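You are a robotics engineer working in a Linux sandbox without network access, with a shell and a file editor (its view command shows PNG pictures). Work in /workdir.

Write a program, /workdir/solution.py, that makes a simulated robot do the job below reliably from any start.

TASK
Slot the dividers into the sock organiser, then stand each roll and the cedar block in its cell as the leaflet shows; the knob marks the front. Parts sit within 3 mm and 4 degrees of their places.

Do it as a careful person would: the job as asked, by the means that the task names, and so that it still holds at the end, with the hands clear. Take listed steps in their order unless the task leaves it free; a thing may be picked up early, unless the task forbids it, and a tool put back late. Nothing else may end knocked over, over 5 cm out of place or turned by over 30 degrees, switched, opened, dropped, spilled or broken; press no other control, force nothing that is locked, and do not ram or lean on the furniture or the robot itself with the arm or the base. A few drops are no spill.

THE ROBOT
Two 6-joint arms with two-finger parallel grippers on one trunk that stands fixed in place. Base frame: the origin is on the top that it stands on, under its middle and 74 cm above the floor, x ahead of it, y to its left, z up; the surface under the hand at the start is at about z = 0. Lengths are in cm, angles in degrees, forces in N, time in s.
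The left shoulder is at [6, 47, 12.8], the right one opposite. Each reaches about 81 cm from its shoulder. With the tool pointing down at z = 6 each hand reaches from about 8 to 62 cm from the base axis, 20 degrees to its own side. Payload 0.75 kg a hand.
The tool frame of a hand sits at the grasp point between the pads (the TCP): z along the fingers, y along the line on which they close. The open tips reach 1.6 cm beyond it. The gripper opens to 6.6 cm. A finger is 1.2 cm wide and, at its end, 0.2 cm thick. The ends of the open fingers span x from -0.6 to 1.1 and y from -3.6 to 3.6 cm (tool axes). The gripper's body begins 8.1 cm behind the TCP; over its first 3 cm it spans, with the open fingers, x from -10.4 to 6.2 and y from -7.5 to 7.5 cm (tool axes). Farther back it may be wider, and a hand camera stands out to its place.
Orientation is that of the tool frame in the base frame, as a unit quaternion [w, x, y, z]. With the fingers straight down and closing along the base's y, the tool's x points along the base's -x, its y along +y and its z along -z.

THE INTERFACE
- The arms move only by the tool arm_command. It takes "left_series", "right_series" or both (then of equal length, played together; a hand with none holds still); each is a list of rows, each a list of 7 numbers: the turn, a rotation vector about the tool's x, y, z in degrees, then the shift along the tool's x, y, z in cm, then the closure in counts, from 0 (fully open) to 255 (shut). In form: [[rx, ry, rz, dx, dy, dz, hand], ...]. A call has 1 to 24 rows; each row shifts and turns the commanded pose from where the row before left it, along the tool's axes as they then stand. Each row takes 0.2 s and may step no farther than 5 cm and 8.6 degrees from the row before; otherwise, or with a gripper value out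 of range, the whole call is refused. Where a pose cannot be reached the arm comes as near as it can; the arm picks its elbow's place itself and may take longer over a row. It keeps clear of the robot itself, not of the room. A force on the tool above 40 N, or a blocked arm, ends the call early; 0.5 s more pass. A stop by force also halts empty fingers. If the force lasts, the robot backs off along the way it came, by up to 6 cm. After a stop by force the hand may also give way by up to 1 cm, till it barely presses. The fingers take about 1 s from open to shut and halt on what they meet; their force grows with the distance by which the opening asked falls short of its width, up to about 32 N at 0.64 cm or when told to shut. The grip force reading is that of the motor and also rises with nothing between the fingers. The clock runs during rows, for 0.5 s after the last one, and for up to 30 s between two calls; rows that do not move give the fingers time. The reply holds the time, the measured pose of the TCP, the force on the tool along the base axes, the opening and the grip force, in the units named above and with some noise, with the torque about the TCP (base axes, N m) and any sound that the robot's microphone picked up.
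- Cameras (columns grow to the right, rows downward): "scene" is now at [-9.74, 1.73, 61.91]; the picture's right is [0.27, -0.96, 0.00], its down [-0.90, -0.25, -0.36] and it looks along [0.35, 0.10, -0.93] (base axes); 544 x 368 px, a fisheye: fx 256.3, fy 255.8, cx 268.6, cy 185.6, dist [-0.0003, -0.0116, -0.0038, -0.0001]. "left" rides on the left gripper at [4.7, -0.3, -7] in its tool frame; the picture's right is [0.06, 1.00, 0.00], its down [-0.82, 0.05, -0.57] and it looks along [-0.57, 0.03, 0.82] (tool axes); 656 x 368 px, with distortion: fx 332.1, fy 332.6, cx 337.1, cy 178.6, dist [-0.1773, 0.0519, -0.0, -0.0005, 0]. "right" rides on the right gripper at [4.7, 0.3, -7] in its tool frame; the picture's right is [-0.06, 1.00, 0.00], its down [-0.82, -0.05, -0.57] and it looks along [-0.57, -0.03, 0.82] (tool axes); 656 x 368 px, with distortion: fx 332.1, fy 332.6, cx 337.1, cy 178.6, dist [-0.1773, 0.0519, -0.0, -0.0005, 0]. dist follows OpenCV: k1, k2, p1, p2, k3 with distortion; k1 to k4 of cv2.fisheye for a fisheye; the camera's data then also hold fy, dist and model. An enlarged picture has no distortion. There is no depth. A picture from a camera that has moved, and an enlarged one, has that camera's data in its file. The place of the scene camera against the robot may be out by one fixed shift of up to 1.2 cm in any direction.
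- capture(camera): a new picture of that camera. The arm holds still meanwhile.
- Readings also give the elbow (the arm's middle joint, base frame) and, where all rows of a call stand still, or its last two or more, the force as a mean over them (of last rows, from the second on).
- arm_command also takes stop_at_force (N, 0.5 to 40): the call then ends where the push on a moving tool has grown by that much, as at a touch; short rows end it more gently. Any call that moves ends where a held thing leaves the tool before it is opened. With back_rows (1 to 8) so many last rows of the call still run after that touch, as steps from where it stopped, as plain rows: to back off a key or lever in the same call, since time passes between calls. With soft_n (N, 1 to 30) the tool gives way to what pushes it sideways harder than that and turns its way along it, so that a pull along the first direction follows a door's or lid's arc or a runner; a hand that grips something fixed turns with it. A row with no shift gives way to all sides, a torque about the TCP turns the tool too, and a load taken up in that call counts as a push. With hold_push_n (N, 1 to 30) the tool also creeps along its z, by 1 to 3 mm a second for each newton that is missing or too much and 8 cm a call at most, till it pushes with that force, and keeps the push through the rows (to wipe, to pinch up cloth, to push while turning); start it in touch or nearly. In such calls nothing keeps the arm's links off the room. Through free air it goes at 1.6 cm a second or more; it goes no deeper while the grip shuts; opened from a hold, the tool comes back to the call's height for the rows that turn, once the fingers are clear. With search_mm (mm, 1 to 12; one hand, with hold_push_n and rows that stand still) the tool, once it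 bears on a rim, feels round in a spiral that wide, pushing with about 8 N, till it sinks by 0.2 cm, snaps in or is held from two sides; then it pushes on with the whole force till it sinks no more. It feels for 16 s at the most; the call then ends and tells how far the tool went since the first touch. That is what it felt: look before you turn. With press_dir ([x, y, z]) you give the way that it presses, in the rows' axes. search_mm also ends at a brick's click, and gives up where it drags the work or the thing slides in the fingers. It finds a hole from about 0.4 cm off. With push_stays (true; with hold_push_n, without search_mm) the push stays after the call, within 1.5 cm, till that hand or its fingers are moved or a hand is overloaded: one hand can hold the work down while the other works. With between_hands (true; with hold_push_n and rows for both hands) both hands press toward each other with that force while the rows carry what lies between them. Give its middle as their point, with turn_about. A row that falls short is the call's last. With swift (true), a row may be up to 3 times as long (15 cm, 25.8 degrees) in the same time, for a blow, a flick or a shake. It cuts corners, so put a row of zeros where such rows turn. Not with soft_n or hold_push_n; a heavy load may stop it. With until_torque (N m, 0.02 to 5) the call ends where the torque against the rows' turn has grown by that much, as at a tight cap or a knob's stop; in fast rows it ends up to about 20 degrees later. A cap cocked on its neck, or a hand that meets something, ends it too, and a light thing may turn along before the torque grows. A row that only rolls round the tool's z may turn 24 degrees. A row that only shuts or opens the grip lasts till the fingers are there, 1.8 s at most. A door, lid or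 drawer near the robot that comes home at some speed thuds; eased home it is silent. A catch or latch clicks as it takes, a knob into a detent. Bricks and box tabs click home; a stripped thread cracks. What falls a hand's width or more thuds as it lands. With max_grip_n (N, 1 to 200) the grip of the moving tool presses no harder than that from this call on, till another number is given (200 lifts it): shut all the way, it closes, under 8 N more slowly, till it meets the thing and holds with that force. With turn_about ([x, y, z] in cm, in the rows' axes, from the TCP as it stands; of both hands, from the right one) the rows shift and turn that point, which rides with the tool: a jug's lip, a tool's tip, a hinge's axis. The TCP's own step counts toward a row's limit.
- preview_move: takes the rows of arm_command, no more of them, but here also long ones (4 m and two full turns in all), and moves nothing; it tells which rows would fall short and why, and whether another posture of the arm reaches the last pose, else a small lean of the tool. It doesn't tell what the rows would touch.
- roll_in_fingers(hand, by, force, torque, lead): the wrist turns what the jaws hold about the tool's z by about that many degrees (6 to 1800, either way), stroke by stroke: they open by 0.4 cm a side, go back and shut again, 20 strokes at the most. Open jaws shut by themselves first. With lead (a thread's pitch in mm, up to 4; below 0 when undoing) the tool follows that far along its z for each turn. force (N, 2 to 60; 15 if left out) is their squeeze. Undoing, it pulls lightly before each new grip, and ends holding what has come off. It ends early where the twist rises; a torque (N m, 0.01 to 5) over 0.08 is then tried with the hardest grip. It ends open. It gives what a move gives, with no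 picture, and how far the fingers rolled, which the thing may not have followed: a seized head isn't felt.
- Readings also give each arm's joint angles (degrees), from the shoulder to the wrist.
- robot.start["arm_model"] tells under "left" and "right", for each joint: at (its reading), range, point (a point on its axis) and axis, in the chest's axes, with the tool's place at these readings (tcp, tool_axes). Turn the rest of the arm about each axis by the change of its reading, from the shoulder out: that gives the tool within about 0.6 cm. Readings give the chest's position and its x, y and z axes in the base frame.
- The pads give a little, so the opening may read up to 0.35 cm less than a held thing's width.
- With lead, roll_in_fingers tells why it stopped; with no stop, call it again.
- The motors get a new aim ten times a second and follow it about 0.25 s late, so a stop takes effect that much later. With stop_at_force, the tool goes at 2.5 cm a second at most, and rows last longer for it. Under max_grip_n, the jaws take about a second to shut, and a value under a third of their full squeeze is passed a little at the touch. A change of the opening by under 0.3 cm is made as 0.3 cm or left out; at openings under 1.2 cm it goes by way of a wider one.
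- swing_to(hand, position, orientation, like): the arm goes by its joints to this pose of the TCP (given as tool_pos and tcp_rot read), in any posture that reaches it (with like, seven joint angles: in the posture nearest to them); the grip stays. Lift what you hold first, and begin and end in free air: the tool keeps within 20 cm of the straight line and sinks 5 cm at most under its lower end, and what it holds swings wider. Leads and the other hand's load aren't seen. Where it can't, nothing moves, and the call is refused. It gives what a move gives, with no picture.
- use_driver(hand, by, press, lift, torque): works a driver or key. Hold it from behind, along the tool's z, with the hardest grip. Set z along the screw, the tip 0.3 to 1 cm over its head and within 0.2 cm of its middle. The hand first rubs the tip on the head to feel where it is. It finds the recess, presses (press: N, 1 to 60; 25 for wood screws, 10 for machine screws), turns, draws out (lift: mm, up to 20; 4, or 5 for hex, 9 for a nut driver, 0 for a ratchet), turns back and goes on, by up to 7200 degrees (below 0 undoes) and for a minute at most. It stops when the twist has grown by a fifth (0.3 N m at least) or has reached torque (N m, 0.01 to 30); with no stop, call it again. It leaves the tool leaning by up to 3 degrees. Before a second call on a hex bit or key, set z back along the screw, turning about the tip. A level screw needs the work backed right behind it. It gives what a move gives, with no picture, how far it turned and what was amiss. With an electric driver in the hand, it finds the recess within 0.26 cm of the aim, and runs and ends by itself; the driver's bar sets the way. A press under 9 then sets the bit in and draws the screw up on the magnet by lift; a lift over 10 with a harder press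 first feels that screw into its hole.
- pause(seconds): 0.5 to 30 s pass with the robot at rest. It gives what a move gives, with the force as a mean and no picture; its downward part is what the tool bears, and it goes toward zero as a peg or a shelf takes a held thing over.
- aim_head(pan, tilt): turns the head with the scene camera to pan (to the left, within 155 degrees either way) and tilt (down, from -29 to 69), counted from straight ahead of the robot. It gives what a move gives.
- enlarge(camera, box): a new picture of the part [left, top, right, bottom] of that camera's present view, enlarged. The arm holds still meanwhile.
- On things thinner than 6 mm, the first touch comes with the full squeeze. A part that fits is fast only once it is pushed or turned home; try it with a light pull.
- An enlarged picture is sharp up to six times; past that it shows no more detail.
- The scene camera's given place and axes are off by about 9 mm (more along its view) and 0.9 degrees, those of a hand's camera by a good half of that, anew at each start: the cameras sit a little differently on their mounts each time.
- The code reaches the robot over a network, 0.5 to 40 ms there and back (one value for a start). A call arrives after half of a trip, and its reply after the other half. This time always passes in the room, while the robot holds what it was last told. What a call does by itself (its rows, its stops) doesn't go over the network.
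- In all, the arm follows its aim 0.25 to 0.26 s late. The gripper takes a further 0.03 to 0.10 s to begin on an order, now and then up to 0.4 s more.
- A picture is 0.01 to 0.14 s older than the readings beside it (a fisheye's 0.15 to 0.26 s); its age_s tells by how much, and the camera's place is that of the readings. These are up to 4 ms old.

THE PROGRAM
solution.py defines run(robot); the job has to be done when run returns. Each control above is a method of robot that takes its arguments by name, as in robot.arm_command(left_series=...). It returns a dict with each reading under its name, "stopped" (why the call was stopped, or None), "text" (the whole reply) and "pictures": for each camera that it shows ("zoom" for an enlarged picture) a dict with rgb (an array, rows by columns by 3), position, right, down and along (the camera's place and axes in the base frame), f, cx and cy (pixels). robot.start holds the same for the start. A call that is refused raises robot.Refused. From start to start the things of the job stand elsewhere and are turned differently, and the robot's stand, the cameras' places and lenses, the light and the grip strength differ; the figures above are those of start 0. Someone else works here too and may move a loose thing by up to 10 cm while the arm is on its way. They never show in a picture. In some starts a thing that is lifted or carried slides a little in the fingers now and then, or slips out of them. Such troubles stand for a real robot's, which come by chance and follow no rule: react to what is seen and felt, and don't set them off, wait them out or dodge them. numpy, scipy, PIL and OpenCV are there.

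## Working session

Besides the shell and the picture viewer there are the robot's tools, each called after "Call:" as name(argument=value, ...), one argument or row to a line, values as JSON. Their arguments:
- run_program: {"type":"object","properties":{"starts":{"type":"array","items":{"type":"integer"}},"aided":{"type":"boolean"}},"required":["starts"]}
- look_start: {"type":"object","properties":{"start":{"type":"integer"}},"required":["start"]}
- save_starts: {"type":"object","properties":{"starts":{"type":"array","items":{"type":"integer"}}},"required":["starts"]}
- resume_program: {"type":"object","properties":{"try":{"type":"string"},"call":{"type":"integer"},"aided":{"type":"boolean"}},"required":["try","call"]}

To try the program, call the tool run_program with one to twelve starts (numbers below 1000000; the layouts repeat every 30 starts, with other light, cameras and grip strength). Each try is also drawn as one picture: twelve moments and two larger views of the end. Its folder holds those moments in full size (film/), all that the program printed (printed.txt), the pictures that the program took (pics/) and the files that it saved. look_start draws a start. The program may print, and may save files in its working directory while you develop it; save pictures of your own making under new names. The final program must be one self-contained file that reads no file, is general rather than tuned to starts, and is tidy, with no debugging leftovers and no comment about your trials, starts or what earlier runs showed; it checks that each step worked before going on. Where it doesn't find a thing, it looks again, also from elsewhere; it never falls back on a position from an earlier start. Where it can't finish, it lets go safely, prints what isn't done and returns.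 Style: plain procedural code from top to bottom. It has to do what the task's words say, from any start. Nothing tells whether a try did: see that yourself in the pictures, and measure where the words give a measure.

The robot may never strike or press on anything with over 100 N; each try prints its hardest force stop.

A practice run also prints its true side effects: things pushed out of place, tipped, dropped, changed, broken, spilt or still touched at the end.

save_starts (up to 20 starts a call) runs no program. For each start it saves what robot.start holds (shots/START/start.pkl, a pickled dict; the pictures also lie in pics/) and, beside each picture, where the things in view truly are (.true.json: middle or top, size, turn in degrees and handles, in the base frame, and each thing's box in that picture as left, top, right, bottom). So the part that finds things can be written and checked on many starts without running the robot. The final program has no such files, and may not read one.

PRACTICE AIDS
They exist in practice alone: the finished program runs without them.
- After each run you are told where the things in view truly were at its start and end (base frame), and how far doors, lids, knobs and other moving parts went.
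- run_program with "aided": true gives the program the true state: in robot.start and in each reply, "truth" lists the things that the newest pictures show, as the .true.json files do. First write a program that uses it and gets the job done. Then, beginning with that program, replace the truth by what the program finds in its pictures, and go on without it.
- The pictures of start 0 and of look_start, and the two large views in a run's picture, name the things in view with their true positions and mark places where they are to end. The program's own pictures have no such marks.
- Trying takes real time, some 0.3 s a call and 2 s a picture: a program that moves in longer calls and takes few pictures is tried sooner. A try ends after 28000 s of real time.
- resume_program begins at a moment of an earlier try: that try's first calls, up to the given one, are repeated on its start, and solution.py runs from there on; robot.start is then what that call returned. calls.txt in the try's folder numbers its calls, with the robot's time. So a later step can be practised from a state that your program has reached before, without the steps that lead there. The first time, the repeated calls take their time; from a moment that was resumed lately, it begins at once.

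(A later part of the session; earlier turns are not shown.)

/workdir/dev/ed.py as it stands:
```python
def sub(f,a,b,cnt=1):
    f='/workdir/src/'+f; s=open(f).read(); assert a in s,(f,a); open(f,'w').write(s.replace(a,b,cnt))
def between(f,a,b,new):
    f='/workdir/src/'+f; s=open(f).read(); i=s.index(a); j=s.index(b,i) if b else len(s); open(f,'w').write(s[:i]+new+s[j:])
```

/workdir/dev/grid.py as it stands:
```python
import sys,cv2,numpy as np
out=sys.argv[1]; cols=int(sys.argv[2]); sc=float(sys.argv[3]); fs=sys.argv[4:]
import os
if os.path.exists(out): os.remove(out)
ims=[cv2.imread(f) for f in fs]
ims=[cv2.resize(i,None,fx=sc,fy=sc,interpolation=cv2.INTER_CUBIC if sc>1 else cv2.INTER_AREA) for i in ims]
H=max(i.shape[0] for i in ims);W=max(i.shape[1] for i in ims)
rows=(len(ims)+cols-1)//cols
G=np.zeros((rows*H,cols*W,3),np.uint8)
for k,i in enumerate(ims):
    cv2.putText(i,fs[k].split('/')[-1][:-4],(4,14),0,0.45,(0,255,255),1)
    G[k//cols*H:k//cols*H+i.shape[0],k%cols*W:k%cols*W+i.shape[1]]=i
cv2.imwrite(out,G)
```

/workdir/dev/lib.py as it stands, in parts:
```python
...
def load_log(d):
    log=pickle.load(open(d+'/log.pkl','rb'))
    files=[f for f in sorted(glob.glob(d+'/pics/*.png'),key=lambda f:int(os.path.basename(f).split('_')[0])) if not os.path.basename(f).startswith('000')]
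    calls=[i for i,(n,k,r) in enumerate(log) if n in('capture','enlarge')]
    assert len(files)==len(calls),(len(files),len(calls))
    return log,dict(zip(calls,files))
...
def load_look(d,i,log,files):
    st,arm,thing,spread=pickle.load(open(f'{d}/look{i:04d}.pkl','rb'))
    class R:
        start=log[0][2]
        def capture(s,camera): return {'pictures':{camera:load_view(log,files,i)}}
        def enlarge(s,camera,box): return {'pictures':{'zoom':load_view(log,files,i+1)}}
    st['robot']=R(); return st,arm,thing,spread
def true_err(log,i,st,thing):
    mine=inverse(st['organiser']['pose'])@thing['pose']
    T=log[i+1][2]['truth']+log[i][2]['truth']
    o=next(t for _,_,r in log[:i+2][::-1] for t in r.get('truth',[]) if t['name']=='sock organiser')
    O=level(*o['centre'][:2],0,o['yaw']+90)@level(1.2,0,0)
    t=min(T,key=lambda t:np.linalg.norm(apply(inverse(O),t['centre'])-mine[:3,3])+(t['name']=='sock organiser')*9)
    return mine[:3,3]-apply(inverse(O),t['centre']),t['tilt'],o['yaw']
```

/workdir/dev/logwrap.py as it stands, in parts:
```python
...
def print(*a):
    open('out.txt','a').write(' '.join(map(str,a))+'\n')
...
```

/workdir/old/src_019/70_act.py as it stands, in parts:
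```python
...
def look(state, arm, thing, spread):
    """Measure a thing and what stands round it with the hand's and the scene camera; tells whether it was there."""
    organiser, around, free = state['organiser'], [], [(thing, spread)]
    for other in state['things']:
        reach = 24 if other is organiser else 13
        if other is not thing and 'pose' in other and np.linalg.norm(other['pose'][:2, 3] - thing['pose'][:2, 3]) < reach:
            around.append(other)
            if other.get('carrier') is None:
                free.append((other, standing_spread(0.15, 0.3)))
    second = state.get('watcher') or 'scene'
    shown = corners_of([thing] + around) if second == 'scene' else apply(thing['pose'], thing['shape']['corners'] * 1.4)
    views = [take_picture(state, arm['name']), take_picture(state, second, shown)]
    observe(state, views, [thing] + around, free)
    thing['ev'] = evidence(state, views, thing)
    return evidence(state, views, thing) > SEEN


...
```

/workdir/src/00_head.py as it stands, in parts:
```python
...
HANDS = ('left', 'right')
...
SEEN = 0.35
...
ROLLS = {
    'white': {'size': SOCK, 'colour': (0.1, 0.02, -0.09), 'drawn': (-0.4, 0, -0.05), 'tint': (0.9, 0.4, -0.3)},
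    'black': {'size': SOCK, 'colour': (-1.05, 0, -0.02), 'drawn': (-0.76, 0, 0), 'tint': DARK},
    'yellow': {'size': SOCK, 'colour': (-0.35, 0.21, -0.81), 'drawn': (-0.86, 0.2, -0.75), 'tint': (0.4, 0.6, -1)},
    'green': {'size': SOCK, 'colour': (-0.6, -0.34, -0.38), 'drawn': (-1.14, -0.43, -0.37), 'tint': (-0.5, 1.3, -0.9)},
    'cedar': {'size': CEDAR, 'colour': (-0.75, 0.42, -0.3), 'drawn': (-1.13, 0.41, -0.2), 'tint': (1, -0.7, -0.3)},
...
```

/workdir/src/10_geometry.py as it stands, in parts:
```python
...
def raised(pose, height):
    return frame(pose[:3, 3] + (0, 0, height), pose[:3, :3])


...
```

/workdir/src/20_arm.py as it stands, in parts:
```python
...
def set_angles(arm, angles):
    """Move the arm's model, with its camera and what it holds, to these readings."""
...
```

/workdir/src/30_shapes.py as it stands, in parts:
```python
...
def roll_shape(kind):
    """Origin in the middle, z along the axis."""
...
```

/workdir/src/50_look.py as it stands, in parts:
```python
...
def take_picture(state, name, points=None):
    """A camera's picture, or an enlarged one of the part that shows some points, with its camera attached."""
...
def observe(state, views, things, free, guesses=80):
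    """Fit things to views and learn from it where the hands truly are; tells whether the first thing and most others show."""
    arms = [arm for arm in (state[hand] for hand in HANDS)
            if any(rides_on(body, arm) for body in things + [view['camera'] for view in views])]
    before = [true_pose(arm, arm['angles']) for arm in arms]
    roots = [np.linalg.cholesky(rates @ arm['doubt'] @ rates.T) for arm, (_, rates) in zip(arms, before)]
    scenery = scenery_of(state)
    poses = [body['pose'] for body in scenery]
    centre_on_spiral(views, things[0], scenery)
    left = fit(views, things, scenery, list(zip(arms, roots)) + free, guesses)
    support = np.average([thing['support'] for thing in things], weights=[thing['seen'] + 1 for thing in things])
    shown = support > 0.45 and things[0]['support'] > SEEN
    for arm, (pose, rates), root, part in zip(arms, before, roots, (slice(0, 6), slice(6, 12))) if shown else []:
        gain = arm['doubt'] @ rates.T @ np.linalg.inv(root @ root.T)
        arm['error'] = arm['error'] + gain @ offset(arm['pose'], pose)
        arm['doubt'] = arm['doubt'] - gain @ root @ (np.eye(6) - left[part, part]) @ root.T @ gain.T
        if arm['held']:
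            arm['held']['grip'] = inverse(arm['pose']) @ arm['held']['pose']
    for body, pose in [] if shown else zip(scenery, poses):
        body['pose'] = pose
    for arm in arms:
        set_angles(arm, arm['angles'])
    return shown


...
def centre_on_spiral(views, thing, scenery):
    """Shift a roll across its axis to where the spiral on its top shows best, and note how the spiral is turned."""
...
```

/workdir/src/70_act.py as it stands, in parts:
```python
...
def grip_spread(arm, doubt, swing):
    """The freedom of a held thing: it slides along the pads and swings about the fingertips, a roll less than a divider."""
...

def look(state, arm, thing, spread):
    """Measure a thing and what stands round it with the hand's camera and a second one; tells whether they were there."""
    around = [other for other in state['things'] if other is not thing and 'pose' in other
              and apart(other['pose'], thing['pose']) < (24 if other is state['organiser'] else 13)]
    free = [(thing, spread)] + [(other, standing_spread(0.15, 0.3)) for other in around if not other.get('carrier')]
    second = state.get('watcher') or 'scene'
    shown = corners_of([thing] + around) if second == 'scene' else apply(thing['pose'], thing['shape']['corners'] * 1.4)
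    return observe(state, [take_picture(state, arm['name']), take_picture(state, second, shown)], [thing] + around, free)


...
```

View /workdir/view/a.png

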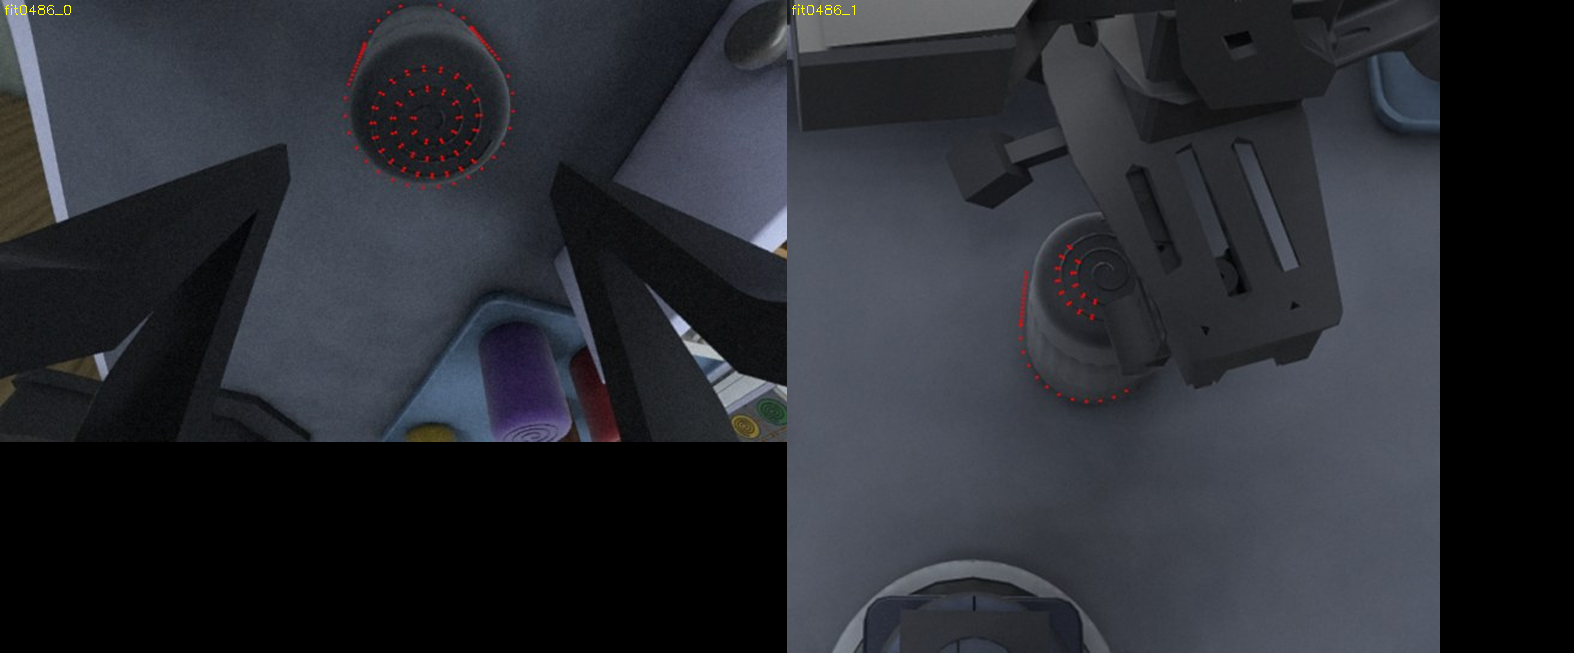

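```bash
cd /workdir && cat > dev/st3.py <<'E'
import glob,re,numpy as np
np.set_printoptions(precision=2,suppress=True,linewidth=200)
rows=[]
for f in sorted(glob.glob('runs/02*_start*/out.txt')):
    L=open(f).read().split('\n')
    for i,l in enumerate(L):
        m=re.match(r'(look|LOOKFAIL) (\d+) (\w+) est \[(.*?)\] lean \S+ err \[(.*?)\] tilt \S+ sup (\S+)',l)
        if m:
            fit=re.findall(r'(\w+):(\d+)/(\d\.\d\d)',L[i-1])
            mean=np.average([float(x[2]) for x in fit],weights=[int(x[1])+1 for x in fit])
            rows.append((f[5:16],m[1],int(m[2]),m[3],np.array(m[5].split(),float),float(m[6]),mean,'slid' in l))
print(len(rows))
for r in rows:
    if r[1]=='LOOKFAIL' or r[5]<0.45 or r[6]<0.52: print(*r[:6],round(r[6],2),r[7])
E
python dev/st3.py
```

```text
2561
020_start1/ look 421 black [-0.13 -0.14 -0.05] 0.4 0.65 False
020_start1/ look 437 black [-0.24  0.22  0.26] 0.39 0.64 True
020_start1/ look 447 black [-0.15  0.09  0.34] 0.35 0.65 True
020_start1/ look 458 black [-0.1  -0.08 -0.04] 0.44 0.66 False
020_start1/ look 492 black [-0.16 -0.03 -0.05] 0.42 0.66 False
020_start1/ look 518 black [-0.05  0.   -0.05] 0.4 0.65 False
020_start1/ look 522 black [-0.09 -0.01 -0.05] 0.43 0.66 False
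020_start1/ look 542 black [ 0.04 -0.15 -0.19] 0.43 0.66 True
020_start1/ look 550 black [-0.07  0.   -0.05] 0.4 0.65 False
020_start1/ look 554 black [-0.11 -0.01 -0.05] 0.41 0.66 False
020_start1/ look 576 black [ 0.08 -0.18 -0.15] 0.38 0.66 True
020_start1/ look 586 black [-0.12 -0.04 -0.05] 0.37 0.65 False
020_start1/ look 590 black [-0.13 -0.05 -0.05] 0.41 0.66 False
020_start1/ look 613 black [ 0.08  0.02 -0.17] 0.42 0.61 True
020_start1/ look 622 black [-0.03  0.1  -0.05] 0.35 0.6 False
020_start1/ look 626 black [-0.08  0.08 -0.05] 0.38 0.59 False
020_start1/ look 648 black [ 0.07 -0.11 -0.19] 0.41 0.6 True
020_start1/ look 655 black [-0.1   0.01 -0.05] 0.37 0.6 False
020_start1/ look 661 black [-0.2   0.12  0.  ] 0.43 0.62 False
020_start1/ look 686 black [-0.05  0.09 -0.02] 0.38 0.64 False
020_start1/ look 692 black [-0.1   0.07 -0.02] 0.42 0.68 False
020_start1/ look 711 black [ 0.06 -0.   -0.18] 0.42 0.6 True
020_start1/ look 718 black [-0.05  0.06 -0.05] 0.37 0.59 False
020_start1/ look 722 black [-0.05  0.05 -0.05] 0.4 0.6 False
020_start1/ look 742 black [-0.03  0.02 -0.17] 0.4 0.6 True
020_start1/ look 748 black [-0.07  0.08 -0.05] 0.4 0.59 False
020_start1/ look 888 cedar [-0.14  0.09  0.05] 0.43 0.67 True
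020_start4/ look 469 black [ 0.03 -0.2  -0.01] 0.43 0.57 False
020_start4/ LOOKFAIL 488 black [-0.24 -0.02  0.4 ] 0.34 0.47 False
020_start4/ LOOKFAIL 511 black [-6.98 -4.03  1.08] 0.15 0.72 False
020_start4/ LOOKFAIL 522 black [ 1.67 -2.56  1.08] 0.13 0.71 False
020_start4/ LOOKFAIL 534 black [-3.84  3.72  1.08] 0.14 0.7 False
020_start4/ LOOKFAIL 545 black [2.66 2.72 1.08] 0.09 0.69 False
020_start4/ look 568 black [0.03 0.12 0.4 ] 0.37 0.53 False
020_start4/ look 628 black [-0.06  0.04 -0.04] 0.42 0.71 False
020_start4/ look 638 black [ 0.13  0.06 -0.13] 0.43 0.71 True
020_start4/ look 647 black [ 0.1  -0.03 -0.16] 0.41 0.72 True
020_start4/ look 653 black [-0.05  0.05 -0.05] 0.42 0.72 False
020_start4/ LOOKFAIL 657 black [-0.05  0.05 -0.05] 0.29 0.71 False
020_start4/ LOOKFAIL 679 black [-0.16  0.15  0.4 ] 0.31 0.48 False
020_start4/ look 1005 long [ 0.01  0.01 -0.08] 0.72 0.51 True
020_start5/ look 571 black [-0.09 -0.1  -0.05] 0.44 0.66 False
020_start5/ look 582 black [ 0.01 -0.03  0.04] 0.41 0.64 True
020_start5/ look 592 black [-0.04 -0.05 -0.02] 0.42 0.66 True
020_start5/ look 598 black [-0.03 -0.06 -0.04] 0.43 0.67 False
020_start5/ look 602 black [-0.09 -0.05 -0.04] 0.43 0.66 False
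020_start5/ look 612 black [ 0.05 -0.08 -0.01] 0.42 0.65 True
020_start5/ look 622 black [ 0.02 -0.09 -0.01] 0.43 0.66 True
020_start5/ look 628 black [-0.07 -0.07 -0.04] 0.4 0.66 False
020_start5/ look 667 black [-0.06 -0.17 -0.02] 0.39 0.61 False
020_start5/ look 677 black [-0.12 -0.08  0.1 ] 0.43 0.65 True
020_start5/ look 687 black [-0.04  0.02  0.01] 0.38 0.63 True
020_start5/ look 694 black [-0.06 -0.05 -0.03] 0.38 0.65 False
020_start6/ look 475 black [-0.27  0.22  0.27] 0.38 0.54 True
020_start6/ look 484 black [-0.22  0.25  0.27] 0.42 0.56 True
020_start7/ look 498 black [-0.03 -0.05 -0.02] 0.43 0.64 False
020_start7/ look 515 black [-0.13 -0.06 -0.08] 0.43 0.57 True
020_start7/ look 522 black [-0.05  0.01 -0.05] 0.43 0.56 False
020_start8/ look 284 short [ 0.1  -0.11  0.35] 0.38 0.6 True
020_start8/ look 296 short [-0.04 -0.15  0.33] 0.37 0.63 True
020_start8/ LOOKFAIL 323 white [-0.02 -0.28  0.5 ] 0.31 0.51 True
020_start8/ look 469 black [-0.08 -0.03 -0.  ] 0.37 0.58 False
020_start8/ look 478 black [ 0.01 -0.07  0.01] 0.44 0.52 True
020_start8/ look 486 black [ 0.04 -0.04  0.03] 0.41 0.52 True
020_start8/ look 493 black [-0.04 -0.11 -0.03] 0.41 0.54 False
020_start8/ look 597 cedar [ 0.01 -0.02  0.02] 0.47 0.52 True
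020_start8/ look 606 cedar [ 0.06 -0.16 -0.02] 0.43 0.56 True
020_start8/ look 733 long [ 0.02 -0.36 -0.14] 0.65 0.5 True
020_start8/ look 753 long [ 0.01 -0.39 -0.11] 0.64 0.51 True
020_start8/ look 770 long [ 0.04 -0.4  -0.14] 0.63 0.5 True
020_start8/ LOOKFAIL 792 long [-0.01 -0.52 -0.76] 0.22 0.46 True
020_start8/ look 797 long [ 0.04 -0.05 -0.19] 0.67 0.51 True
020_start8/ look 822 black [-0.07 -0.06 -0.03] 0.43 0.64 False
020_start8/ look 840 black [ 0.05 -0.11 -0.02] 0.44 0.64 True
020_start8/ look 847 black [-0.07 -0.02 -0.03] 0.41 0.64 False
020_start8/ look 851 black [-0.07 -0.01 -0.03] 0.44 0.65 False
020_start8/ look 861 black [-0.06  0.01 -0.06] 0.44 0.65 True
020_start8/ look 869 black [-0.08  0.04 -0.03] 0.44 0.64 True
020_start8/ look 876 black [-0.11  0.02 -0.03] 0.43 0.64 False
021_start10 LOOKFAIL 248 short [-0.14 -0.01  1.04] 0.25 0.51 True
021_start10 look 382 black [-0.07 -0.3  -0.01] 0.37 0.59 True
021_start10 look 391 black [-0.05 -0.26 -0.05] 0.37 0.6 True
021_start10 LOOKFAIL 506 yellow [-6.9  -0.26  0.  ] 0.04 0.31 False
021_start12 LOOKFAIL 39 long [-0.09 -0.21  2.03] 0.26 0.64 True
021_start12 look 632 cedar [ 0.07 -0.12 -0.02] 0.43 0.56 True
021_start12 look 643 cedar [ 0.17 -0.18  0.03] 0.35 0.59 True
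021_start12 look 750 black [ 0.01 -0.15 -0.04] 0.4 0.56 False
021_start12 look 760 black [ 0.13 -0.17 -0.11] 0.43 0.55 True
021_start12 look 770 black [ 0.03 -0.14 -0.12] 0.43 0.56 True
021_start12 look 777 black [ 0.05 -0.1  -0.03] 0.42 0.56 False
021_start13 LOOKFAIL 344 black [ 5.33 -2.19  0.  ] 0.08 0.38 False
021_start14 look 349 white [-0.05 -0.16 -0.1 ] 0.44 0.67 True
021_start15 LOOKFAIL 158 short [ 0.11 -0.23  0.04] 0.0 0.71 False
021_start16 LOOKFAIL 380 white [-0.21 -0.21 -0.04] 0.12 0.65 False
021_start16 LOOKFAIL 391 white [-0.02  0.02 -0.02] 0.09 0.65 False
021_start16 LOOKFAIL 403 white [ 1.57  0.28 -0.02] 0.13 0.68 False
021_start16 LOOKFAIL 481 white [ 0.27 -0.6  -0.02] 0.07 0.65 False
021_start16 LOOKFAIL 521 white [ 0.17 -0.6  -0.02] 0.08 0.65 False
021_start16 LOOKFAIL 560 white [ 0.27 -0.6  -0.02] 0.06 0.65 False
021_start16 LOOKFAIL 604 white [ 0.07 -0.7  -0.02] 0.06 0.65 False
021_start16 LOOKFAIL 646 white [ 0.17 -0.6  -0.02] 0.04 0.65 False
021_start16 LOOKFAIL 687 white [ 0.17 -0.6  -0.02] 0.05 0.65 False
021_start16 LOOKFAIL 730 white [ 0.17 -0.6  -0.02] 0.03 0.64 False
021_start16 look 800 black [-0.23 -0.32  0.  ] 0.38 0.76 False
021_start16 look 826 black [ 0.13 -0.31 -0.02] 0.4 0.65 False
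021_start16 look 1036 cedar [-0.1  -0.09 -0.03] 0.41 0.6 True
021_start16 look 1148 black [-0.11 -0.23 -0.03] 0.42 0.66 False
021_start16 look 1175 black [-0.04 -0.27 -0.02] 0.35 0.66 False
021_start9/ look 403 black [ 0.02 -0.13  0.05] 0.44 0.64 True
021_start9/ look 411 black [-0.07 -0.07  0.1 ] 0.4 0.65 True
021_start9/ look 417 black [-0.01  0.   -0.  ] 0.38 0.63 False
021_start9/ LOOKFAIL 589 cedar [-0.16  0.18  0.04] 0.16 0.56 True
022_start10 look 372 black [-0.03 -0.28 -0.02] 0.38 0.57 True
022_start10 LOOKFAIL 381 black [-0.   -0.24  0.01] 0.31 0.6 True
022_start10 look 383 black [-0.09 -0.57 -0.05] 0.37 0.61 True
022_start10 LOOKFAIL 675 red [7.59 2.43 0.  ] 0.03 0.67 False
022_start10 look 764 black [-0.5   0.47  1.01] 0.4 0.57 True
022_start10 LOOKFAIL 774 black [-0.58  0.5   0.93] 0.27 0.58 True
022_start10 LOOKFAIL 776 black [-0.58  0.5   0.93] 0.29 0.58 True
022_start15 look 450 black [-0.09  0.08  0.11] 0.42 0.6 True
022_start15 look 458 black [-0.05  0.07  0.1 ] 0.4 0.59 True
022_start17 LOOKFAIL 559 black [ 2.08 -8.15 -0.  ] 0.03 0.51 False
022_start18 LOOKFAIL 309 white [3.09 6.02 0.02] 0.03 0.37 False
022_start19 LOOKFAIL 168 short [ 0.1   0.04 -0.22] 0.21 0.47 True
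022_start19 LOOKFAIL 179 short [ 0.13  0.03 -0.24] 0.09 0.4 True
022_start19 LOOKFAIL 206 short [ 0.68 -0.09 -0.14] 0.08 0.39 True
022_start19 LOOKFAIL 208 short [ 0.68 -0.09 -0.14] 0.12 0.41 True
022_start19 LOOKFAIL 211 short [ 0.61 -0.12 -0.2 ] 0.07 0.33 True
022_start19 LOOKFAIL 213 short [ 0.61 -0.12 -0.1 ] 0.07 0.33 True
022_start19 LOOKFAIL 238 short [-0.38 -1.5  -3.46] 0.04 0.6 False
022_start19 LOOKFAIL 268 long [-3.96  2.12 -3.02] 0.12 0.59 False
022_start20 look 582 cedar [ 0.01 -0.01  0.04] 0.42 0.64 True
022_start20 look 588 cedar [-0.01  0.09 -0.01] 0.41 0.62 False
022_start21 LOOKFAIL 370 white [ 2.92 -0.45  0.  ] 0.22 0.76 False
025_start17 LOOKFAIL 402 white [-0.08 -0.09  0.61] 0.31 0.71 True
025_start17 look 404 white [-0.41 -0.49  0.4 ] 0.39 0.71 True
025_start22 LOOKFAIL 600 green [0.64 6.97 0.  ] 0.07 0.4 False
025_start22 look 695 cedar [0.01 0.04 0.14] 0.4 0.69 True
025_start25 LOOKFAIL 473 black [ 4.56  6.48 -0.02] 0.12 0.5 False
025_start25 LOOKFAIL 486 black [-0.18  0.06  0.4 ] 0.4 0.4 False
025_start25 LOOKFAIL 499 black [-0.18  0.06  0.4 ] 0.4 0.4 False
025_start25 LOOKFAIL 760 black [ 2.59 16.02  3.  ] 0.1 0.1 False
025_start5/ LOOKFAIL 303 white [-1.58 -2.48  0.  ] 0.18 0.44 False
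025_start5/ look 496 black [-0.07  0.03  0.13] 0.44 0.68 True
025_start5/ LOOKFAIL 622 cedar [ 0.07 -0.11  0.59] 0.33 0.67 True
025_start5/ LOOKFAIL 624 cedar [ 0.07 -0.11  0.59] 0.32 0.67 True
```

```bash
cd /workdir && python dev/grid.py view/a.png 4 0.6 runs/025_start17/fit0402_0.jpg runs/025_start17/fit0402_1.jpg runs/025_start17/fit0404_0.jpg runs/025_start17/fit0404_1.jpg runs/025_start5/fit0624_0.jpg runs/025_start5/fit0624_1.jpg runs/022_start10/fit0764_0.jpg runs/022_start10/fit0764_1.jpg; grep -B6 -A8 "LOOKFAIL 402" runs/025_start17/out.txt | grep -v fit@ | cut -c1-170;  grep -B8 -A3 "LOOKFAIL 622" runs/025_start5/out.txt | grep -v fit@| cut -c1-170
```

```text
look 385 white est [  5.98 -22.86   4.  ] lean 0.0 err [-0.02 -0.06  0.  ] tilt 0 sup 0.67 
  lowered 389 [-0.01  0.05 -0.07  0.08 -0.04 -0.13] [1.6 1.3 5.4]
look 395 white est [ 6.58  3.54 10.15] lean 1.4 err [-0.12 -0.06  0.05] tilt 2 sup 0.64 slid [0.28 0.24 0.52]
  lowered 400 [ 0.21 -0.05  1.62  1.   -0.6  -0.38] [2.5 3.9 3.9]
LOOKFAIL 402 white est [6.92 3.51 7.21] lean 1.2 err [-0.08 -0.09  0.61] tilt 0 sup 0.31 slid [0. 0. 0.]
look 404 white est [6.59 3.11 7.  ] lean 1.6 err [-0.41 -0.49  0.4 ] tilt 0 sup 0.39 slid [ 0.49 -0.11 -0.46]
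  lowered 414 [-0.09  0.09  0.34  0.49 -0.31  0.12] [-1.8  0.3  9.6]
look 418 white est [6.95 4.16 4.38] lean 0.2 err [-0.05 -0.04 -0.02] tilt 0 sup 0.76 
RESULT 418 None False white est [6.95 4.16 4.38] lean 0.2 err [-0.05 -0.04 -0.02] tilt 0
===== 418 white l c3.8 al0.0 ti10 yaw-75>-76 [44.  5.]>[44.  5.]
===== 597 cedar r c1.6 al0.0 ti0 yaw30>30 [ 35. -27.]>[30.  0.]
look 602 cedar est [ -2.25 -30.96   3.9 ] lean 0.0 err [-0.05  0.04  0.  ] tilt 0 sup 0.88 
  lowered 606 [ 0.06 -0.04 -0.03  0.09 -0.2  -0.17] [-0.1  0.6  5.2]
look 612 cedar est [-6.45 -3.47 11.07] lean 0.3 err [-0.05  0.03 -0.03] tilt 0 sup 0.56 slid [ 0.03 -0.16 -0.02]
  lowered 620 [ 0.03 -0.02 -0.09  0.16 -0.19  0.23] [1.4 1.1 4.4]
LOOKFAIL 622 cedar est [-6.63 -3.51  5.39] lean 0.3 err [ 0.07 -0.11  0.59] tilt 0 sup 0.33 slid [0. 0. 0.]
LOOKFAIL 624 cedar est [-6.63 -3.51  5.39] lean 0.3 err [ 0.07 -0.11  0.59] tilt 0 sup 0.32 slid [0. 0. 0.]
PUT_BACK 624
```

View /workdir/view/a.png

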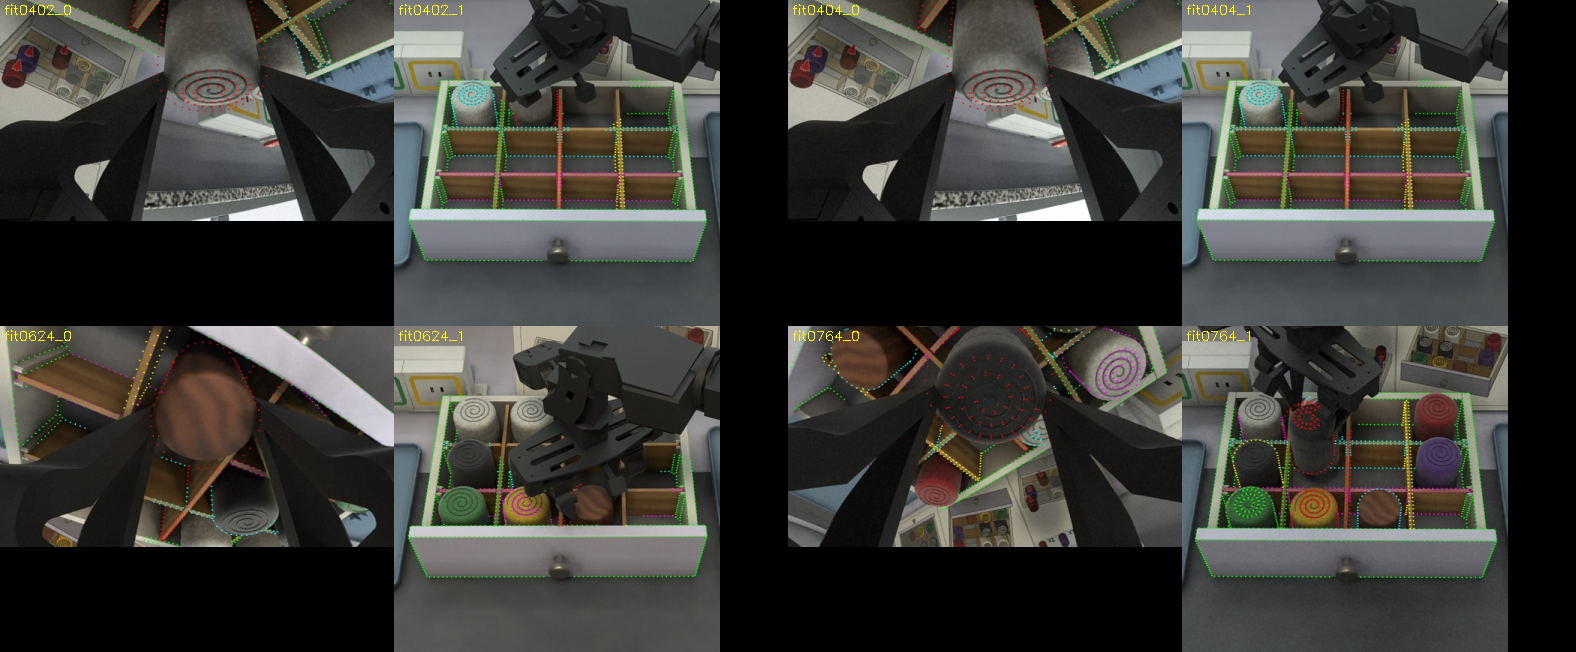

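```bash
cd /workdir && cat dev/t10.py; cat > /tmp/e.py <<'E'
exec(open('dev/ed.py').read())
sub('70_act.py','''def look(state, arm, thing, spread):''','''def follow_slide(arm, view):
    """The held thing may have slid down in the fingers: put it at the depth at which the hand's camera shows it best."""
    thing, trials = arm['held'], []
    for slide in (0, 0.4, 0.8, 1.2, 1.6):
        trial = {**thing, 'pose': raised(thing['pose'], -slide)}
        centre_on_spiral([view], trial, [arm])
        fit([view], [trial], [arm], [(trial, grip_spread(arm, 0.5, 3))], 20)
        trials.append((trial['support'] - 0.05 * bool(slide), slide))
    thing['pose'] = raised(thing['pose'], -max(trials)[1])


def look(state, arm, thing, spread):''')
sub('70_act.py','''    return observe(state, [take_picture(state, arm['name']), take_picture(state, second, shown)], [thing] + around, free)''',
'''    views = [take_picture(state, arm['name']), take_picture(state, second, shown)]
    if arm['held']:
        follow_slide(arm, views[0])
    return observe(state, views, [thing] + around, free)''')
sub('50_look.py',"shown = support > 0.45 and things[0]['support'] > SEEN","shown = support > 0.45 - 0.12 * (len(things) < 3) and things[0]['support'] > 0.28")
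E
python /tmp/e.py
cat > dev/t18.py <<'E'
exec(open('dev/lib.py').read())
import re
_f=follow_slide; INFO={}
def follow_slide(arm,view):
    z=arm['held']['pose'][2,3]; t=time.time(); _f(arm,view); INFO.update(slide=z-arm['held']['pose'][2,3],t=time.time()-t)
rng=np.random.default_rng(0); rows=[]
for d in sorted(sum((glob.glob(f'runs/{r}_start*') for r in sys.argv[2:]),[])):
    log,files=load_log(d)
    for l in open(d+'/out.txt'):
        m=re.match(r'(look|LOOKFAIL) (\d+) (\w+) est \[(.*?)\] lean \S+ err \[(.*?)\] tilt \S+ sup (\S+) slid',l)
        if not m: continue
        old=np.array(m[5].split(),float)
        if not (m[1]=='LOOKFAIL' or abs(old[2])>0.25 or rng.random()<float(sys.argv[1])): continue
        i=int(m[2])-2
        st,arm,thing,spread=load_look(d,i,log,files)
        for h in HANDS: set_angles(st[h],st[h]['angles'])
        ok=look(st,arm,thing,spread); e=true_err(log,i,st,thing)[0]
        rows.append((thing['kind'],old,e,INFO['t']))
        if INFO['slide']>0 or not ok or m[1]=='LOOKFAIL' or abs(old[2])>0.25: print(d[5:],m[1],m[2],m[3],old,m[6],'->',ok,e,round(thing['support'],2),'slide',round(INFO['slide'],1))
print(len(rows),'time',np.mean([r[3] for r in rows]))
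E
python dev/t18.py 0.15 025 022
```

```text
exec(open('dev/lib.py').read())
import re,collections
mode=sys.argv[1]
if len(sys.argv)>2: exec(open(sys.argv[2]).read())
R=collections.defaultdict(list)
for d in sorted(glob.glob('runs/022_*'))+['runs/021_start%d'%s for s in (4,9,12,13,14)]:
    if d.endswith('start19'): continue
    log,files=load_log(d)
    for l in open(d+'/out.txt'):
        m=re.match(r'RESULT (\d+) None \w+ (\w+) est \[(.*?)\]',l)
        if not m or m[2] not in ROLLS or abs(float(m[3].split()[0]))>10: continue
        i=int(m[1])-2
        st,arm,thing,spread=load_look(d,i,log,files)
        if arm['name']=='left' and m[2] in('green','yellow'): continue
        for t in st['things'][1:6]:
            p=inverse(st['organiser']['pose'])@t['pose']
            if mode=='z': t['pose']=st['organiser']['pose']@level(*p[:2,3],t['place'][2,3],yaw_of(p))
            if mode=='all': t['pose']=st['organiser']['pose']@t['place']
        ok=look(st,arm,thing,spread)
        R[m[2],arm['name']].append(true_err(log,i,st,thing)[0])
for k in sorted(R):
    v=np.array(R[k]); print(mode,k,len(v),'mean',v.mean(0),'sd',v.std(0),'max',np.hypot(*v[:,:2].T).max().round(2))
v=np.vstack(list(R.values())); print(mode,'rms',np.sqrt((v[:,:2]**2).sum(1).mean()).round(3))
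022_start10 LOOKFAIL 381 black [-0.   -0.24  0.01] 0.31 -> True [ 0.09 -0.2  -0.04] 0.62 slide 0.0
022_start10 look 764 black [-0.5   0.47  1.01] 0.40 -> True [ 0.17 -0.05  0.03] 0.5 slide 0.8
022_start10 LOOKFAIL 774 black [-0.58  0.5   0.93] 0.27 -> True [ 0.09 -0.07 -0.  ] 0.49 slide 0.8
022_start10 LOOKFAIL 776 black [-0.58  0.5   0.93] 0.29 -> True [ 0.12 -0.09 -0.08] 0.48 slide 0.8
022_start15 look 324 white [-0.13  0.06  0.26] 0.75 -> True [-0.13  0.09  0.34] 0.77 slide 0.0
022_start16 look 311 white [-0.12  0.02  0.28] 0.76 -> True [-0.11  0.05  0.34] 0.76 slide 0.0
022_start16 look 437 black [ 0.04  0.21 -0.3 ] 0.59 -> True [ 0.1   0.27 -0.21] 0.57 slide 0.0
022_start17 look 461 black [ 0.08  0.22 -0.27] 0.61 -> True [ 0.1   0.25 -0.18] 0.62 slide 0.0
022_start17 look 468 black [ 0.07  0.26 -0.31] 0.60 -> True [ 0.14  0.33 -0.25] 0.63 slide 0.0
022_start17 look 582 black [-0.36  0.29  0.38] 0.46 -> True [-0.23  0.15  0.31] 0.42 slide 0.0
022_start17 look 592 black [-0.31  0.29  0.32] 0.51 -> True [-0.28  0.26  0.41] 0.45 slide 0.0
022_start19 LOOKFAIL 168 short [ 0.1   0.04 -0.22] 0.21 -> False [ 0.1   0.04 -0.22] 0.24 slide 0.8
022_start19 look 170 short [ 0.05  0.02 -0.16] 0.79 -> True [ 0.04  0.02 -0.16] 0.79 slide 0.4
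022_start19 LOOKFAIL 179 short [ 0.13  0.03 -0.24] 0.09 -> False [ 0.13  0.03 -0.24] 0.09 slide 1.6
022_start19 look 181 short [ 0.03 -0.   -0.15] 0.78 -> False [ 0.13  0.03 -0.24] 0.16 slide 1.6
022_start19 LOOKFAIL 206 short [ 0.68 -0.09 -0.14] 0.08 -> False [ 0.68 -0.09 -0.14] 0.08 slide 0.0
022_start19 LOOKFAIL 208 short [ 0.68 -0.09 -0.14] 0.12 -> False [ 0.68 -0.09 -0.14] 0.13 slide 0.0
022_start19 LOOKFAIL 211 short [ 0.61 -0.12 -0.2 ] 0.07 -> False [ 0.61 -0.12 -0.2 ] 0.07 slide 0.0
022_start19 LOOKFAIL 213 short [ 0.61 -0.12 -0.1 ] 0.07 -> False [ 0.61 -0.12 -0.1 ] 0.07 slide 0.0
022_start20 look 385 black [ 0.09  0.07 -0.26] 0.56 -> True [ 0.15  0.18 -0.24] 0.54 slide 0.0
025_start17 LOOKFAIL 402 white [-0.08 -0.09  0.61] 0.31 -> True [-0.15 -0.11  0.05] 0.68 slide 0.4
025_start17 look 404 white [-0.41 -0.49  0.4 ] 0.39 -> True [-0.11 -0.07 -0.03] 0.74 slide 0.4
025_start27 look 346 white [-0.14  0.01  0.27] 0.83 -> True [-0.14  0.01  0.27] 0.83 slide 0.0
025_start5 LOOKFAIL 622 cedar [ 0.07 -0.11  0.59] 0.33 -> True [-0.01 -0.03  0.08] 0.48 slide 0.4
025_start5 LOOKFAIL 624 cedar [ 0.07 -0.11  0.59] 0.32 -> True [-0.02 -0.04  0.02] 0.48 slide 0.4
101 time 0.08814923361976548
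```

```bash
cd /workdir && cat > /tmp/e.py <<'E'
exec(open('dev/ed.py').read())
sub('70_act.py',"trials.append((trial['support'] - 0.05 * bool(slide), slide))","trials.append((max(trial['support'], SEEN) - 0.05 * bool(slide), slide))")
E
python /tmp/e.py; cat dev/st2.py; python dev/st1.py 025; python dev/st2.py 025; grep RESULT runs/025_start23/out.txt | cut -c1-130 | tail -12; grep "rate" runs/025_start23/out.txt | tail -9
```

```text
import re,glob,collections,sys,numpy as np
np.set_printoptions(precision=2,suppress=True)
R=collections.defaultdict(list)
def vec(s): return np.array(s.split(),float)
for f in sorted(glob.glob('/workdir/runs/'+sys.argv[1]+'*/out.txt')):
    if '021_start15' in f or '021_start16' in f or '022_start19' in f: continue
    L=open(f).read().split('\n')
    for l in L:
        if l.startswith('=====') and not l.endswith('None'): w=l.split(); hand=w[3]; tilt=float(w[6][2:]); yaw=float(w[7].split('>')[1])
        m=re.match(r'  lowered \d+ \[(.*?)\]',l)
        if m: low=vec(m[1])
        m=re.match(r'look \d+ \w+ est \[(.*?)\] lean \S+ err \[(.*?)\].*slid',l)
        if m: he=vec(m[2])
        m=re.match(r'RESULT \d+ None \w+ (\w+) est \[(.*?)\] lean \S+ err \[(.*?)\] tilt',l)
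        if m and m[1] not in('long','short'):
            p,e=vec(m[2]),vec(m[3])
            if abs(p[0])<10 and np.linalg.norm(e)<0.6:
                c=np.array([round(p[0]/6.667)*6.667,round((p[1]-3.5)/7)*7+3.5])
                a=np.radians(yaw); T=np.array([[np.cos(a),np.sin(a)],[-np.sin(a),np.cos(a)]])
                true=(p-e)[:2]-c
                R[hand,'tilt>15' if tilt>15 else 'flat'].append(np.r_[true,T@true,T@low[:2],T@he[:2],T@(true-low[:2]+he[:2]),low[2]])
print('true xy | true(cam fwd,left) | lowered | hand err | rest')
for k in sorted(R):
    v=np.array(R[k]); print(k,len(v),'\n mean',v.mean(0),'\n sd  ',v.std(0), np.sort(np.hypot(*v[:,:2].T))[-4:])
('release', 'black', 'l') 7 mean [-0.04 -0.05 -0.02] sd [0.04 0.02 0.01] max 0.09
('release', 'black', 'r') 8 mean [-0.    0.02 -0.04] sd [0.05 0.02 0.01] max 0.09
('release', 'cedar', 'r') 7 mean [ 0.01  0.   -0.01] sd [0.02 0.02 0.  ] max 0.05
('release', 'green', 'l') 7 mean [-0.01 -0.03 -0.01] sd [0.04 0.03 0.01] max 0.13
('release', 'long', 'l') 16 mean [ 0.    0.03 -0.02] sd [0.06 0.06 0.  ] max 0.12
('release', 'purple', 'r') 7 mean [ 0.    0.02 -0.01] sd [0.02 0.03 0.  ] max 0.06
('release', 'red', 'r') 8 mean [-0.04  0.01 -0.01] sd [0.04 0.02 0.  ] max 0.1
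('release', 'short', 'l') 24 mean [ 0.03  0.05 -0.06] sd [0.05 0.09 0.07] max 0.2
('release', 'short', 'r') 6 mean [-0.03 -0.02 -0.02] sd [0.05 0.07 0.  ] max 0.14
('release', 'white', 'l') 10 mean [-0.08 -0.02  0.01] sd [0.05 0.03 0.01] max 0.18
('release', 'white', 'r') 7 mean [-0.06 -0.   -0.02] sd [0.03 0.03 0.01] max 0.11
('release', 'yellow', 'l') 2 mean [ 0.04 -0.03  0.  ] sd [0.04 0.01 0.01] max 0.09
('release', 'yellow', 'r') 5 mean [-0.03 -0.02 -0.02] sd [0.03 0.03 0.  ] max 0.09
('scene', 'black', '') 13 mean [-0.06 -0.03 -0.03] sd [0.04 0.03 0.01] max 0.11
('scene', 'cedar', '') 7 mean [ 0.06 -0.02 -0.01] sd [0.03 0.02 0.  ] max 0.13
('scene', 'green', '') 7 mean [-0.02 -0.02 -0.01] sd [0.04 0.03 0.01] max 0.12
('scene', 'long', '') 16 mean [-0.04 -0.06 -0.02] sd [0.04 0.22 0.  ] max 0.33
('scene', 'purple', '') 7 mean [-0.    0.03 -0.01] sd [0.03 0.03 0.  ] max 0.07
('scene', 'red', '') 7 mean [-0.07  0.02 -0.01] sd [0.04 0.02 0.  ] max 0.12
('scene', 'short', '') 24 mean [-0.12  0.03 -0.02] sd [0.09 0.04 0.  ] max 0.28
('scene', 'white', '') 14 mean [-0.06  0.01 -0.  ] sd [0.04 0.03 0.02] max 0.17
('scene', 'yellow', '') 7 mean [ 0.04 -0.02 -0.02] sd [0.03 0.02 0.01] max 0.09
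true xy | true(cam fwd,left) | lowered | hand err | rest
('l', 'flat') 26 
 mean [ 0.09 -0.03  0.08  0.07  0.02 -0.   -0.05 -0.07  0.01  0.01  0.02] 
 sd   [0.07 0.09 0.08 0.07 0.04 0.05 0.05 0.05 0.05 0.04 0.05] [0.19 0.23 0.24 0.31]
('r', 'flat') 28 
 mean [ 0.05  0.01  0.03 -0.02  0.   -0.01 -0.04  0.01 -0.01 -0.   -0.02] 
 sd   [0.1  0.07 0.11 0.06 0.06 0.05 0.07 0.04 0.05 0.04 0.05] [0.17 0.23 0.23 0.25]
('r', 'tilt>15') 14 
 mean [0.01 0.01 0.01 0.   0.   0.01 0.01 0.03 0.02 0.02 0.01] 
 sd   [0.14 0.22 0.23 0.11 0.04 0.06 0.22 0.05 0.06 0.05 0.12] [0.22 0.22 0.22 0.78]
RESULT 295 None False white est [-19.05  -5.92   3.62] lean 0.2 err [ 0.05 -0.12  0.02] tilt 0
RESULT 326 None False white est [ 6.66 10.3   4.41] lean 0.1 err [-0.14 -0.    0.01] tilt 0
RESULT 355 None True white est [ 6.72 10.31  4.41] lean 0.1 err [-0.18  0.01  0.01] tilt 0
RESULT 390 None True white est [6.59 3.43 4.39] lean 0.1 err [-0.11  0.03 -0.01] tilt 0
RESULT 426 None True black est [-0.18 10.49  4.35] lean 0.2 err [-0.08 -0.01 -0.05] tilt 0
RESULT 460 None True black est [-0.08  3.54  4.35] lean 0.1 err [-0.08  0.04 -0.05] tilt 0
RESULT 496 None True yellow est [-6.77  3.54  4.37] lean 0.0 err [-0.07 -0.06 -0.03] tilt 0
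RESULT 527 None False green est [-19.07   0.11   3.6 ] lean 0.1 err [ 0.03 -0.09  0.  ] tilt 0
RESULT 558 None True green est [-6.59 10.5   4.38] lean 0.0 err [-0.09 -0.1  -0.02] tilt 0
RESULT 592 None True cedar est [-6.78 -3.51  4.29] lean 0.1 err [ 0.02 -0.01 -0.01] tilt 0
RESULT 625 None True purple est [  0.14 -10.49   4.59] lean 0.3 err [ 0.04  0.01 -0.01] tilt 0
RESULT 652 None True red est [  6.64 -10.57   4.59] lean 0.2 err [ 0.04  0.03 -0.01] tilt 0
  rate white est [ 6.74 10.35  4.41] lean 0.1 err [-0.16  0.05  0.01] tilt 0 0.8
  rate white est [6.62 3.45 4.39] lean 0.1 err [-0.08  0.05 -0.01] tilt 0 0.76
  rate black est [-0.2  10.47  4.35] lean 0.2 err [-0.1  -0.03 -0.05] tilt 0 0.61
  rate black est [-0.1   3.53  4.35] lean 0.1 err [-0.1   0.03 -0.05] tilt 0 0.63
  rate yellow est [-6.68  3.54  4.37] lean 0.0 err [ 0.02 -0.06 -0.03] tilt 0 0.85
  rate green est [-6.58 10.51  4.38] lean 0.0 err [-0.08 -0.09 -0.02] tilt 0 0.79
  rate cedar est [-6.67 -3.52  4.29] lean 0.1 err [ 0.13 -0.02 -0.01] tilt 0 0.77
  rate purple est [  0.15 -10.48   4.59] lean 0.3 err [ 0.05  0.02 -0.01] tilt 0 0.81
  rate red est [  6.61 -10.55   4.59] lean 0.2 err [ 0.01  0.05 -0.01] tilt 0 0.9
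```

```bash
cd /workdir && cat dev/t11.py; cat > dev/t19.py <<'E'
exec(open('dev/lib.py').read())
import re,collections
exec(sys.argv[1])
R=collections.defaultdict(list)
for d in sorted(glob.glob('runs/022_*'))+sorted(glob.glob('runs/025_*')):
    if d.endswith('022_start19'): continue
    log,files=load_log(d)
    for l in open(d+'/out.txt'):
        m=re.match(r'RESULT (\d+) None \w+ (\w+) est \[(.*?)\]',l)
        if not m or m[2] not in ROLLS or abs(float(m[3].split()[0]))>10: continue
        i=int(m[1])-2
        st,arm,thing,spread=load_look(d,i,log,files)
        for h in HANDS: set_angles(st[h],st[h]['angles'])
        for t in st['things'][1:6]: t['pose']=st['organiser']['pose']@t['place']
        for t in st['things'][6:]: t['shape']=roll_shape(t['kind'])
        ok=look(st,arm,thing,spread)
        R[m[2],arm['name']].append(true_err(log,i,st,thing)[0])
for k in sorted(R):
    v=np.array(R[k]); print(k,len(v),'mean',v.mean(0),'sd',v.std(0),'max',np.hypot(*v[:,:2].T).max().round(2))
v=np.vstack(list(R.values())); print(sys.argv[1],'rms',np.sqrt((v[:,:2]**2).sum(1).mean()).round(3))
E
(OMP_NUM_THREADS=1 python dev/t19.py "SPIRAL_DEPTH=0.15" > /tmp/a.txt &  OMP_NUM_THREADS=1 python dev/t19.py "SPIRAL_DEPTH=0.25" > /tmp/b.txt; wait); cat /tmp/a.txt /tmp/b.txt
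```

```text
exec(open('dev/lib.py').read())
import re,collections
if len(sys.argv)>1: exec(open(sys.argv[1]).read())
R=collections.defaultdict(list); ims=[]
for d in sorted(glob.glob('runs/022_*'))+['runs/021_start%d'%s for s in (4,9,12,13,14)]:
    if d.endswith('start19'): continue
    log,files=load_log(d)
    f=sorted(glob.glob(d+'/look*.pkl'))[-1]
    st,arm,thing,spread=pickle.load(open(f,'rb'))
    thing['placed']=True; thing['carrier']=st['organiser']
    n=len(log)-1
    fk=Fake(d,n-6); st['robot']=fk
    take_readings(st,next(r for nm,k,r in log[::-1] if nm=='arm_command'))
    park=lambda *a:None
    for t in st['things'][1:6]: t['pose']=st['organiser']['pose']@t['place']
    _rate=rate; seen=[]
    def rate(s,views,t): seen.append(views); return _rate(s,views,t)
    survey(st); rate=_rate
    for t in st['things'][1:]:
        if 'pose' in t: R[t['kind']].append(np.r_[true_err(log,n-3,st,t)[0],t['support'],'phase' in t])
    if len(ims)<2:
        v=seen[0][0]; v2={**v,'rgb':np.clip((v['rgb']/255.)**0.6*255*1.2,0,255).astype(np.uint8)}
        ims.append(overlay(v2,st['things'][6:],scenery_of(st),2.4)[200:860])
for k in sorted(R):
    v=np.array(R[k]); print(k,len(v),'mean',v.mean(0),'sd',v.std(0)[:3],'max',np.hypot(*v[:,:2].T).max().round(2))
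montage(ims,1)
('black', 'left') 20 mean [ 0.02 -0.03 -0.03] sd [0.06 0.07 0.01] max 0.19
('black', 'right') 16 mean [ 0.03  0.01 -0.04] sd [0.06 0.07 0.01] max 0.16
('cedar', 'right') 14 mean [ 0.01  0.03 -0.01] sd [0.04 0.07 0.  ] max 0.14
('green', 'left') 14 mean [-0.   -0.01 -0.02] sd [0.05 0.05 0.01] max 0.12
('purple', 'right') 16 mean [ 0.05  0.04 -0.  ] sd [0.05 0.07 0.01] max 0.17
('red', 'right') 15 mean [-0.03  0.03 -0.01] sd [0.04 0.06 0.01] max 0.16
('white', 'left') 19 mean [-0.04 -0.01 -0.  ] sd [0.04 0.07 0.01] max 0.16
('white', 'right') 14 mean [-0.03  0.01 -0.02] sd [0.04 0.06 0.01] max 0.14
('yellow', 'left') 4 mean [ 0.04  0.01 -0.  ] sd [0.04 0.08 0.01] max 0.16
('yellow', 'right') 10 mean [ 0.02  0.01 -0.01] sd [0.04 0.09 0.01] max 0.17
SPIRAL_DEPTH=0.15 rms 0.092
('black', 'left') 20 mean [ 0.05 -0.04 -0.01] sd [0.06 0.07 0.01] max 0.23
('black', 'right') 16 mean [ 0.08  0.06 -0.02] sd [0.06 0.07 0.01] max 0.23
('cedar', 'right') 14 mean [ 0.01  0.03 -0.01] sd [0.04 0.07 0.  ] max 0.14
('green', 'left') 14 mean [ 0.02 -0.01  0.  ] sd [0.05 0.05 0.01] max 0.12
('purple', 'right') 16 mean [0.07 0.05 0.01] sd [0.05 0.07 0.02] max 0.19
('red', 'right') 15 mean [0.   0.03 0.  ] sd [0.04 0.05 0.01] max 0.14
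('white', 'left') 19 mean [-0.03 -0.03  0.01] sd [0.04 0.06 0.01] max 0.17
('white', 'right') 14 mean [ 0.03  0.06 -0.01] sd [0.04 0.06 0.01] max 0.15
('yellow', 'left') 4 mean [ 0.08 -0.    0.01] sd [0.05 0.08 0.01] max 0.19
('yellow', 'right') 10 mean [ 0.02  0.01 -0.01] sd [0.05 0.09 0.01] max 0.17
SPIRAL_DEPTH=0.25 rms 0.102
```

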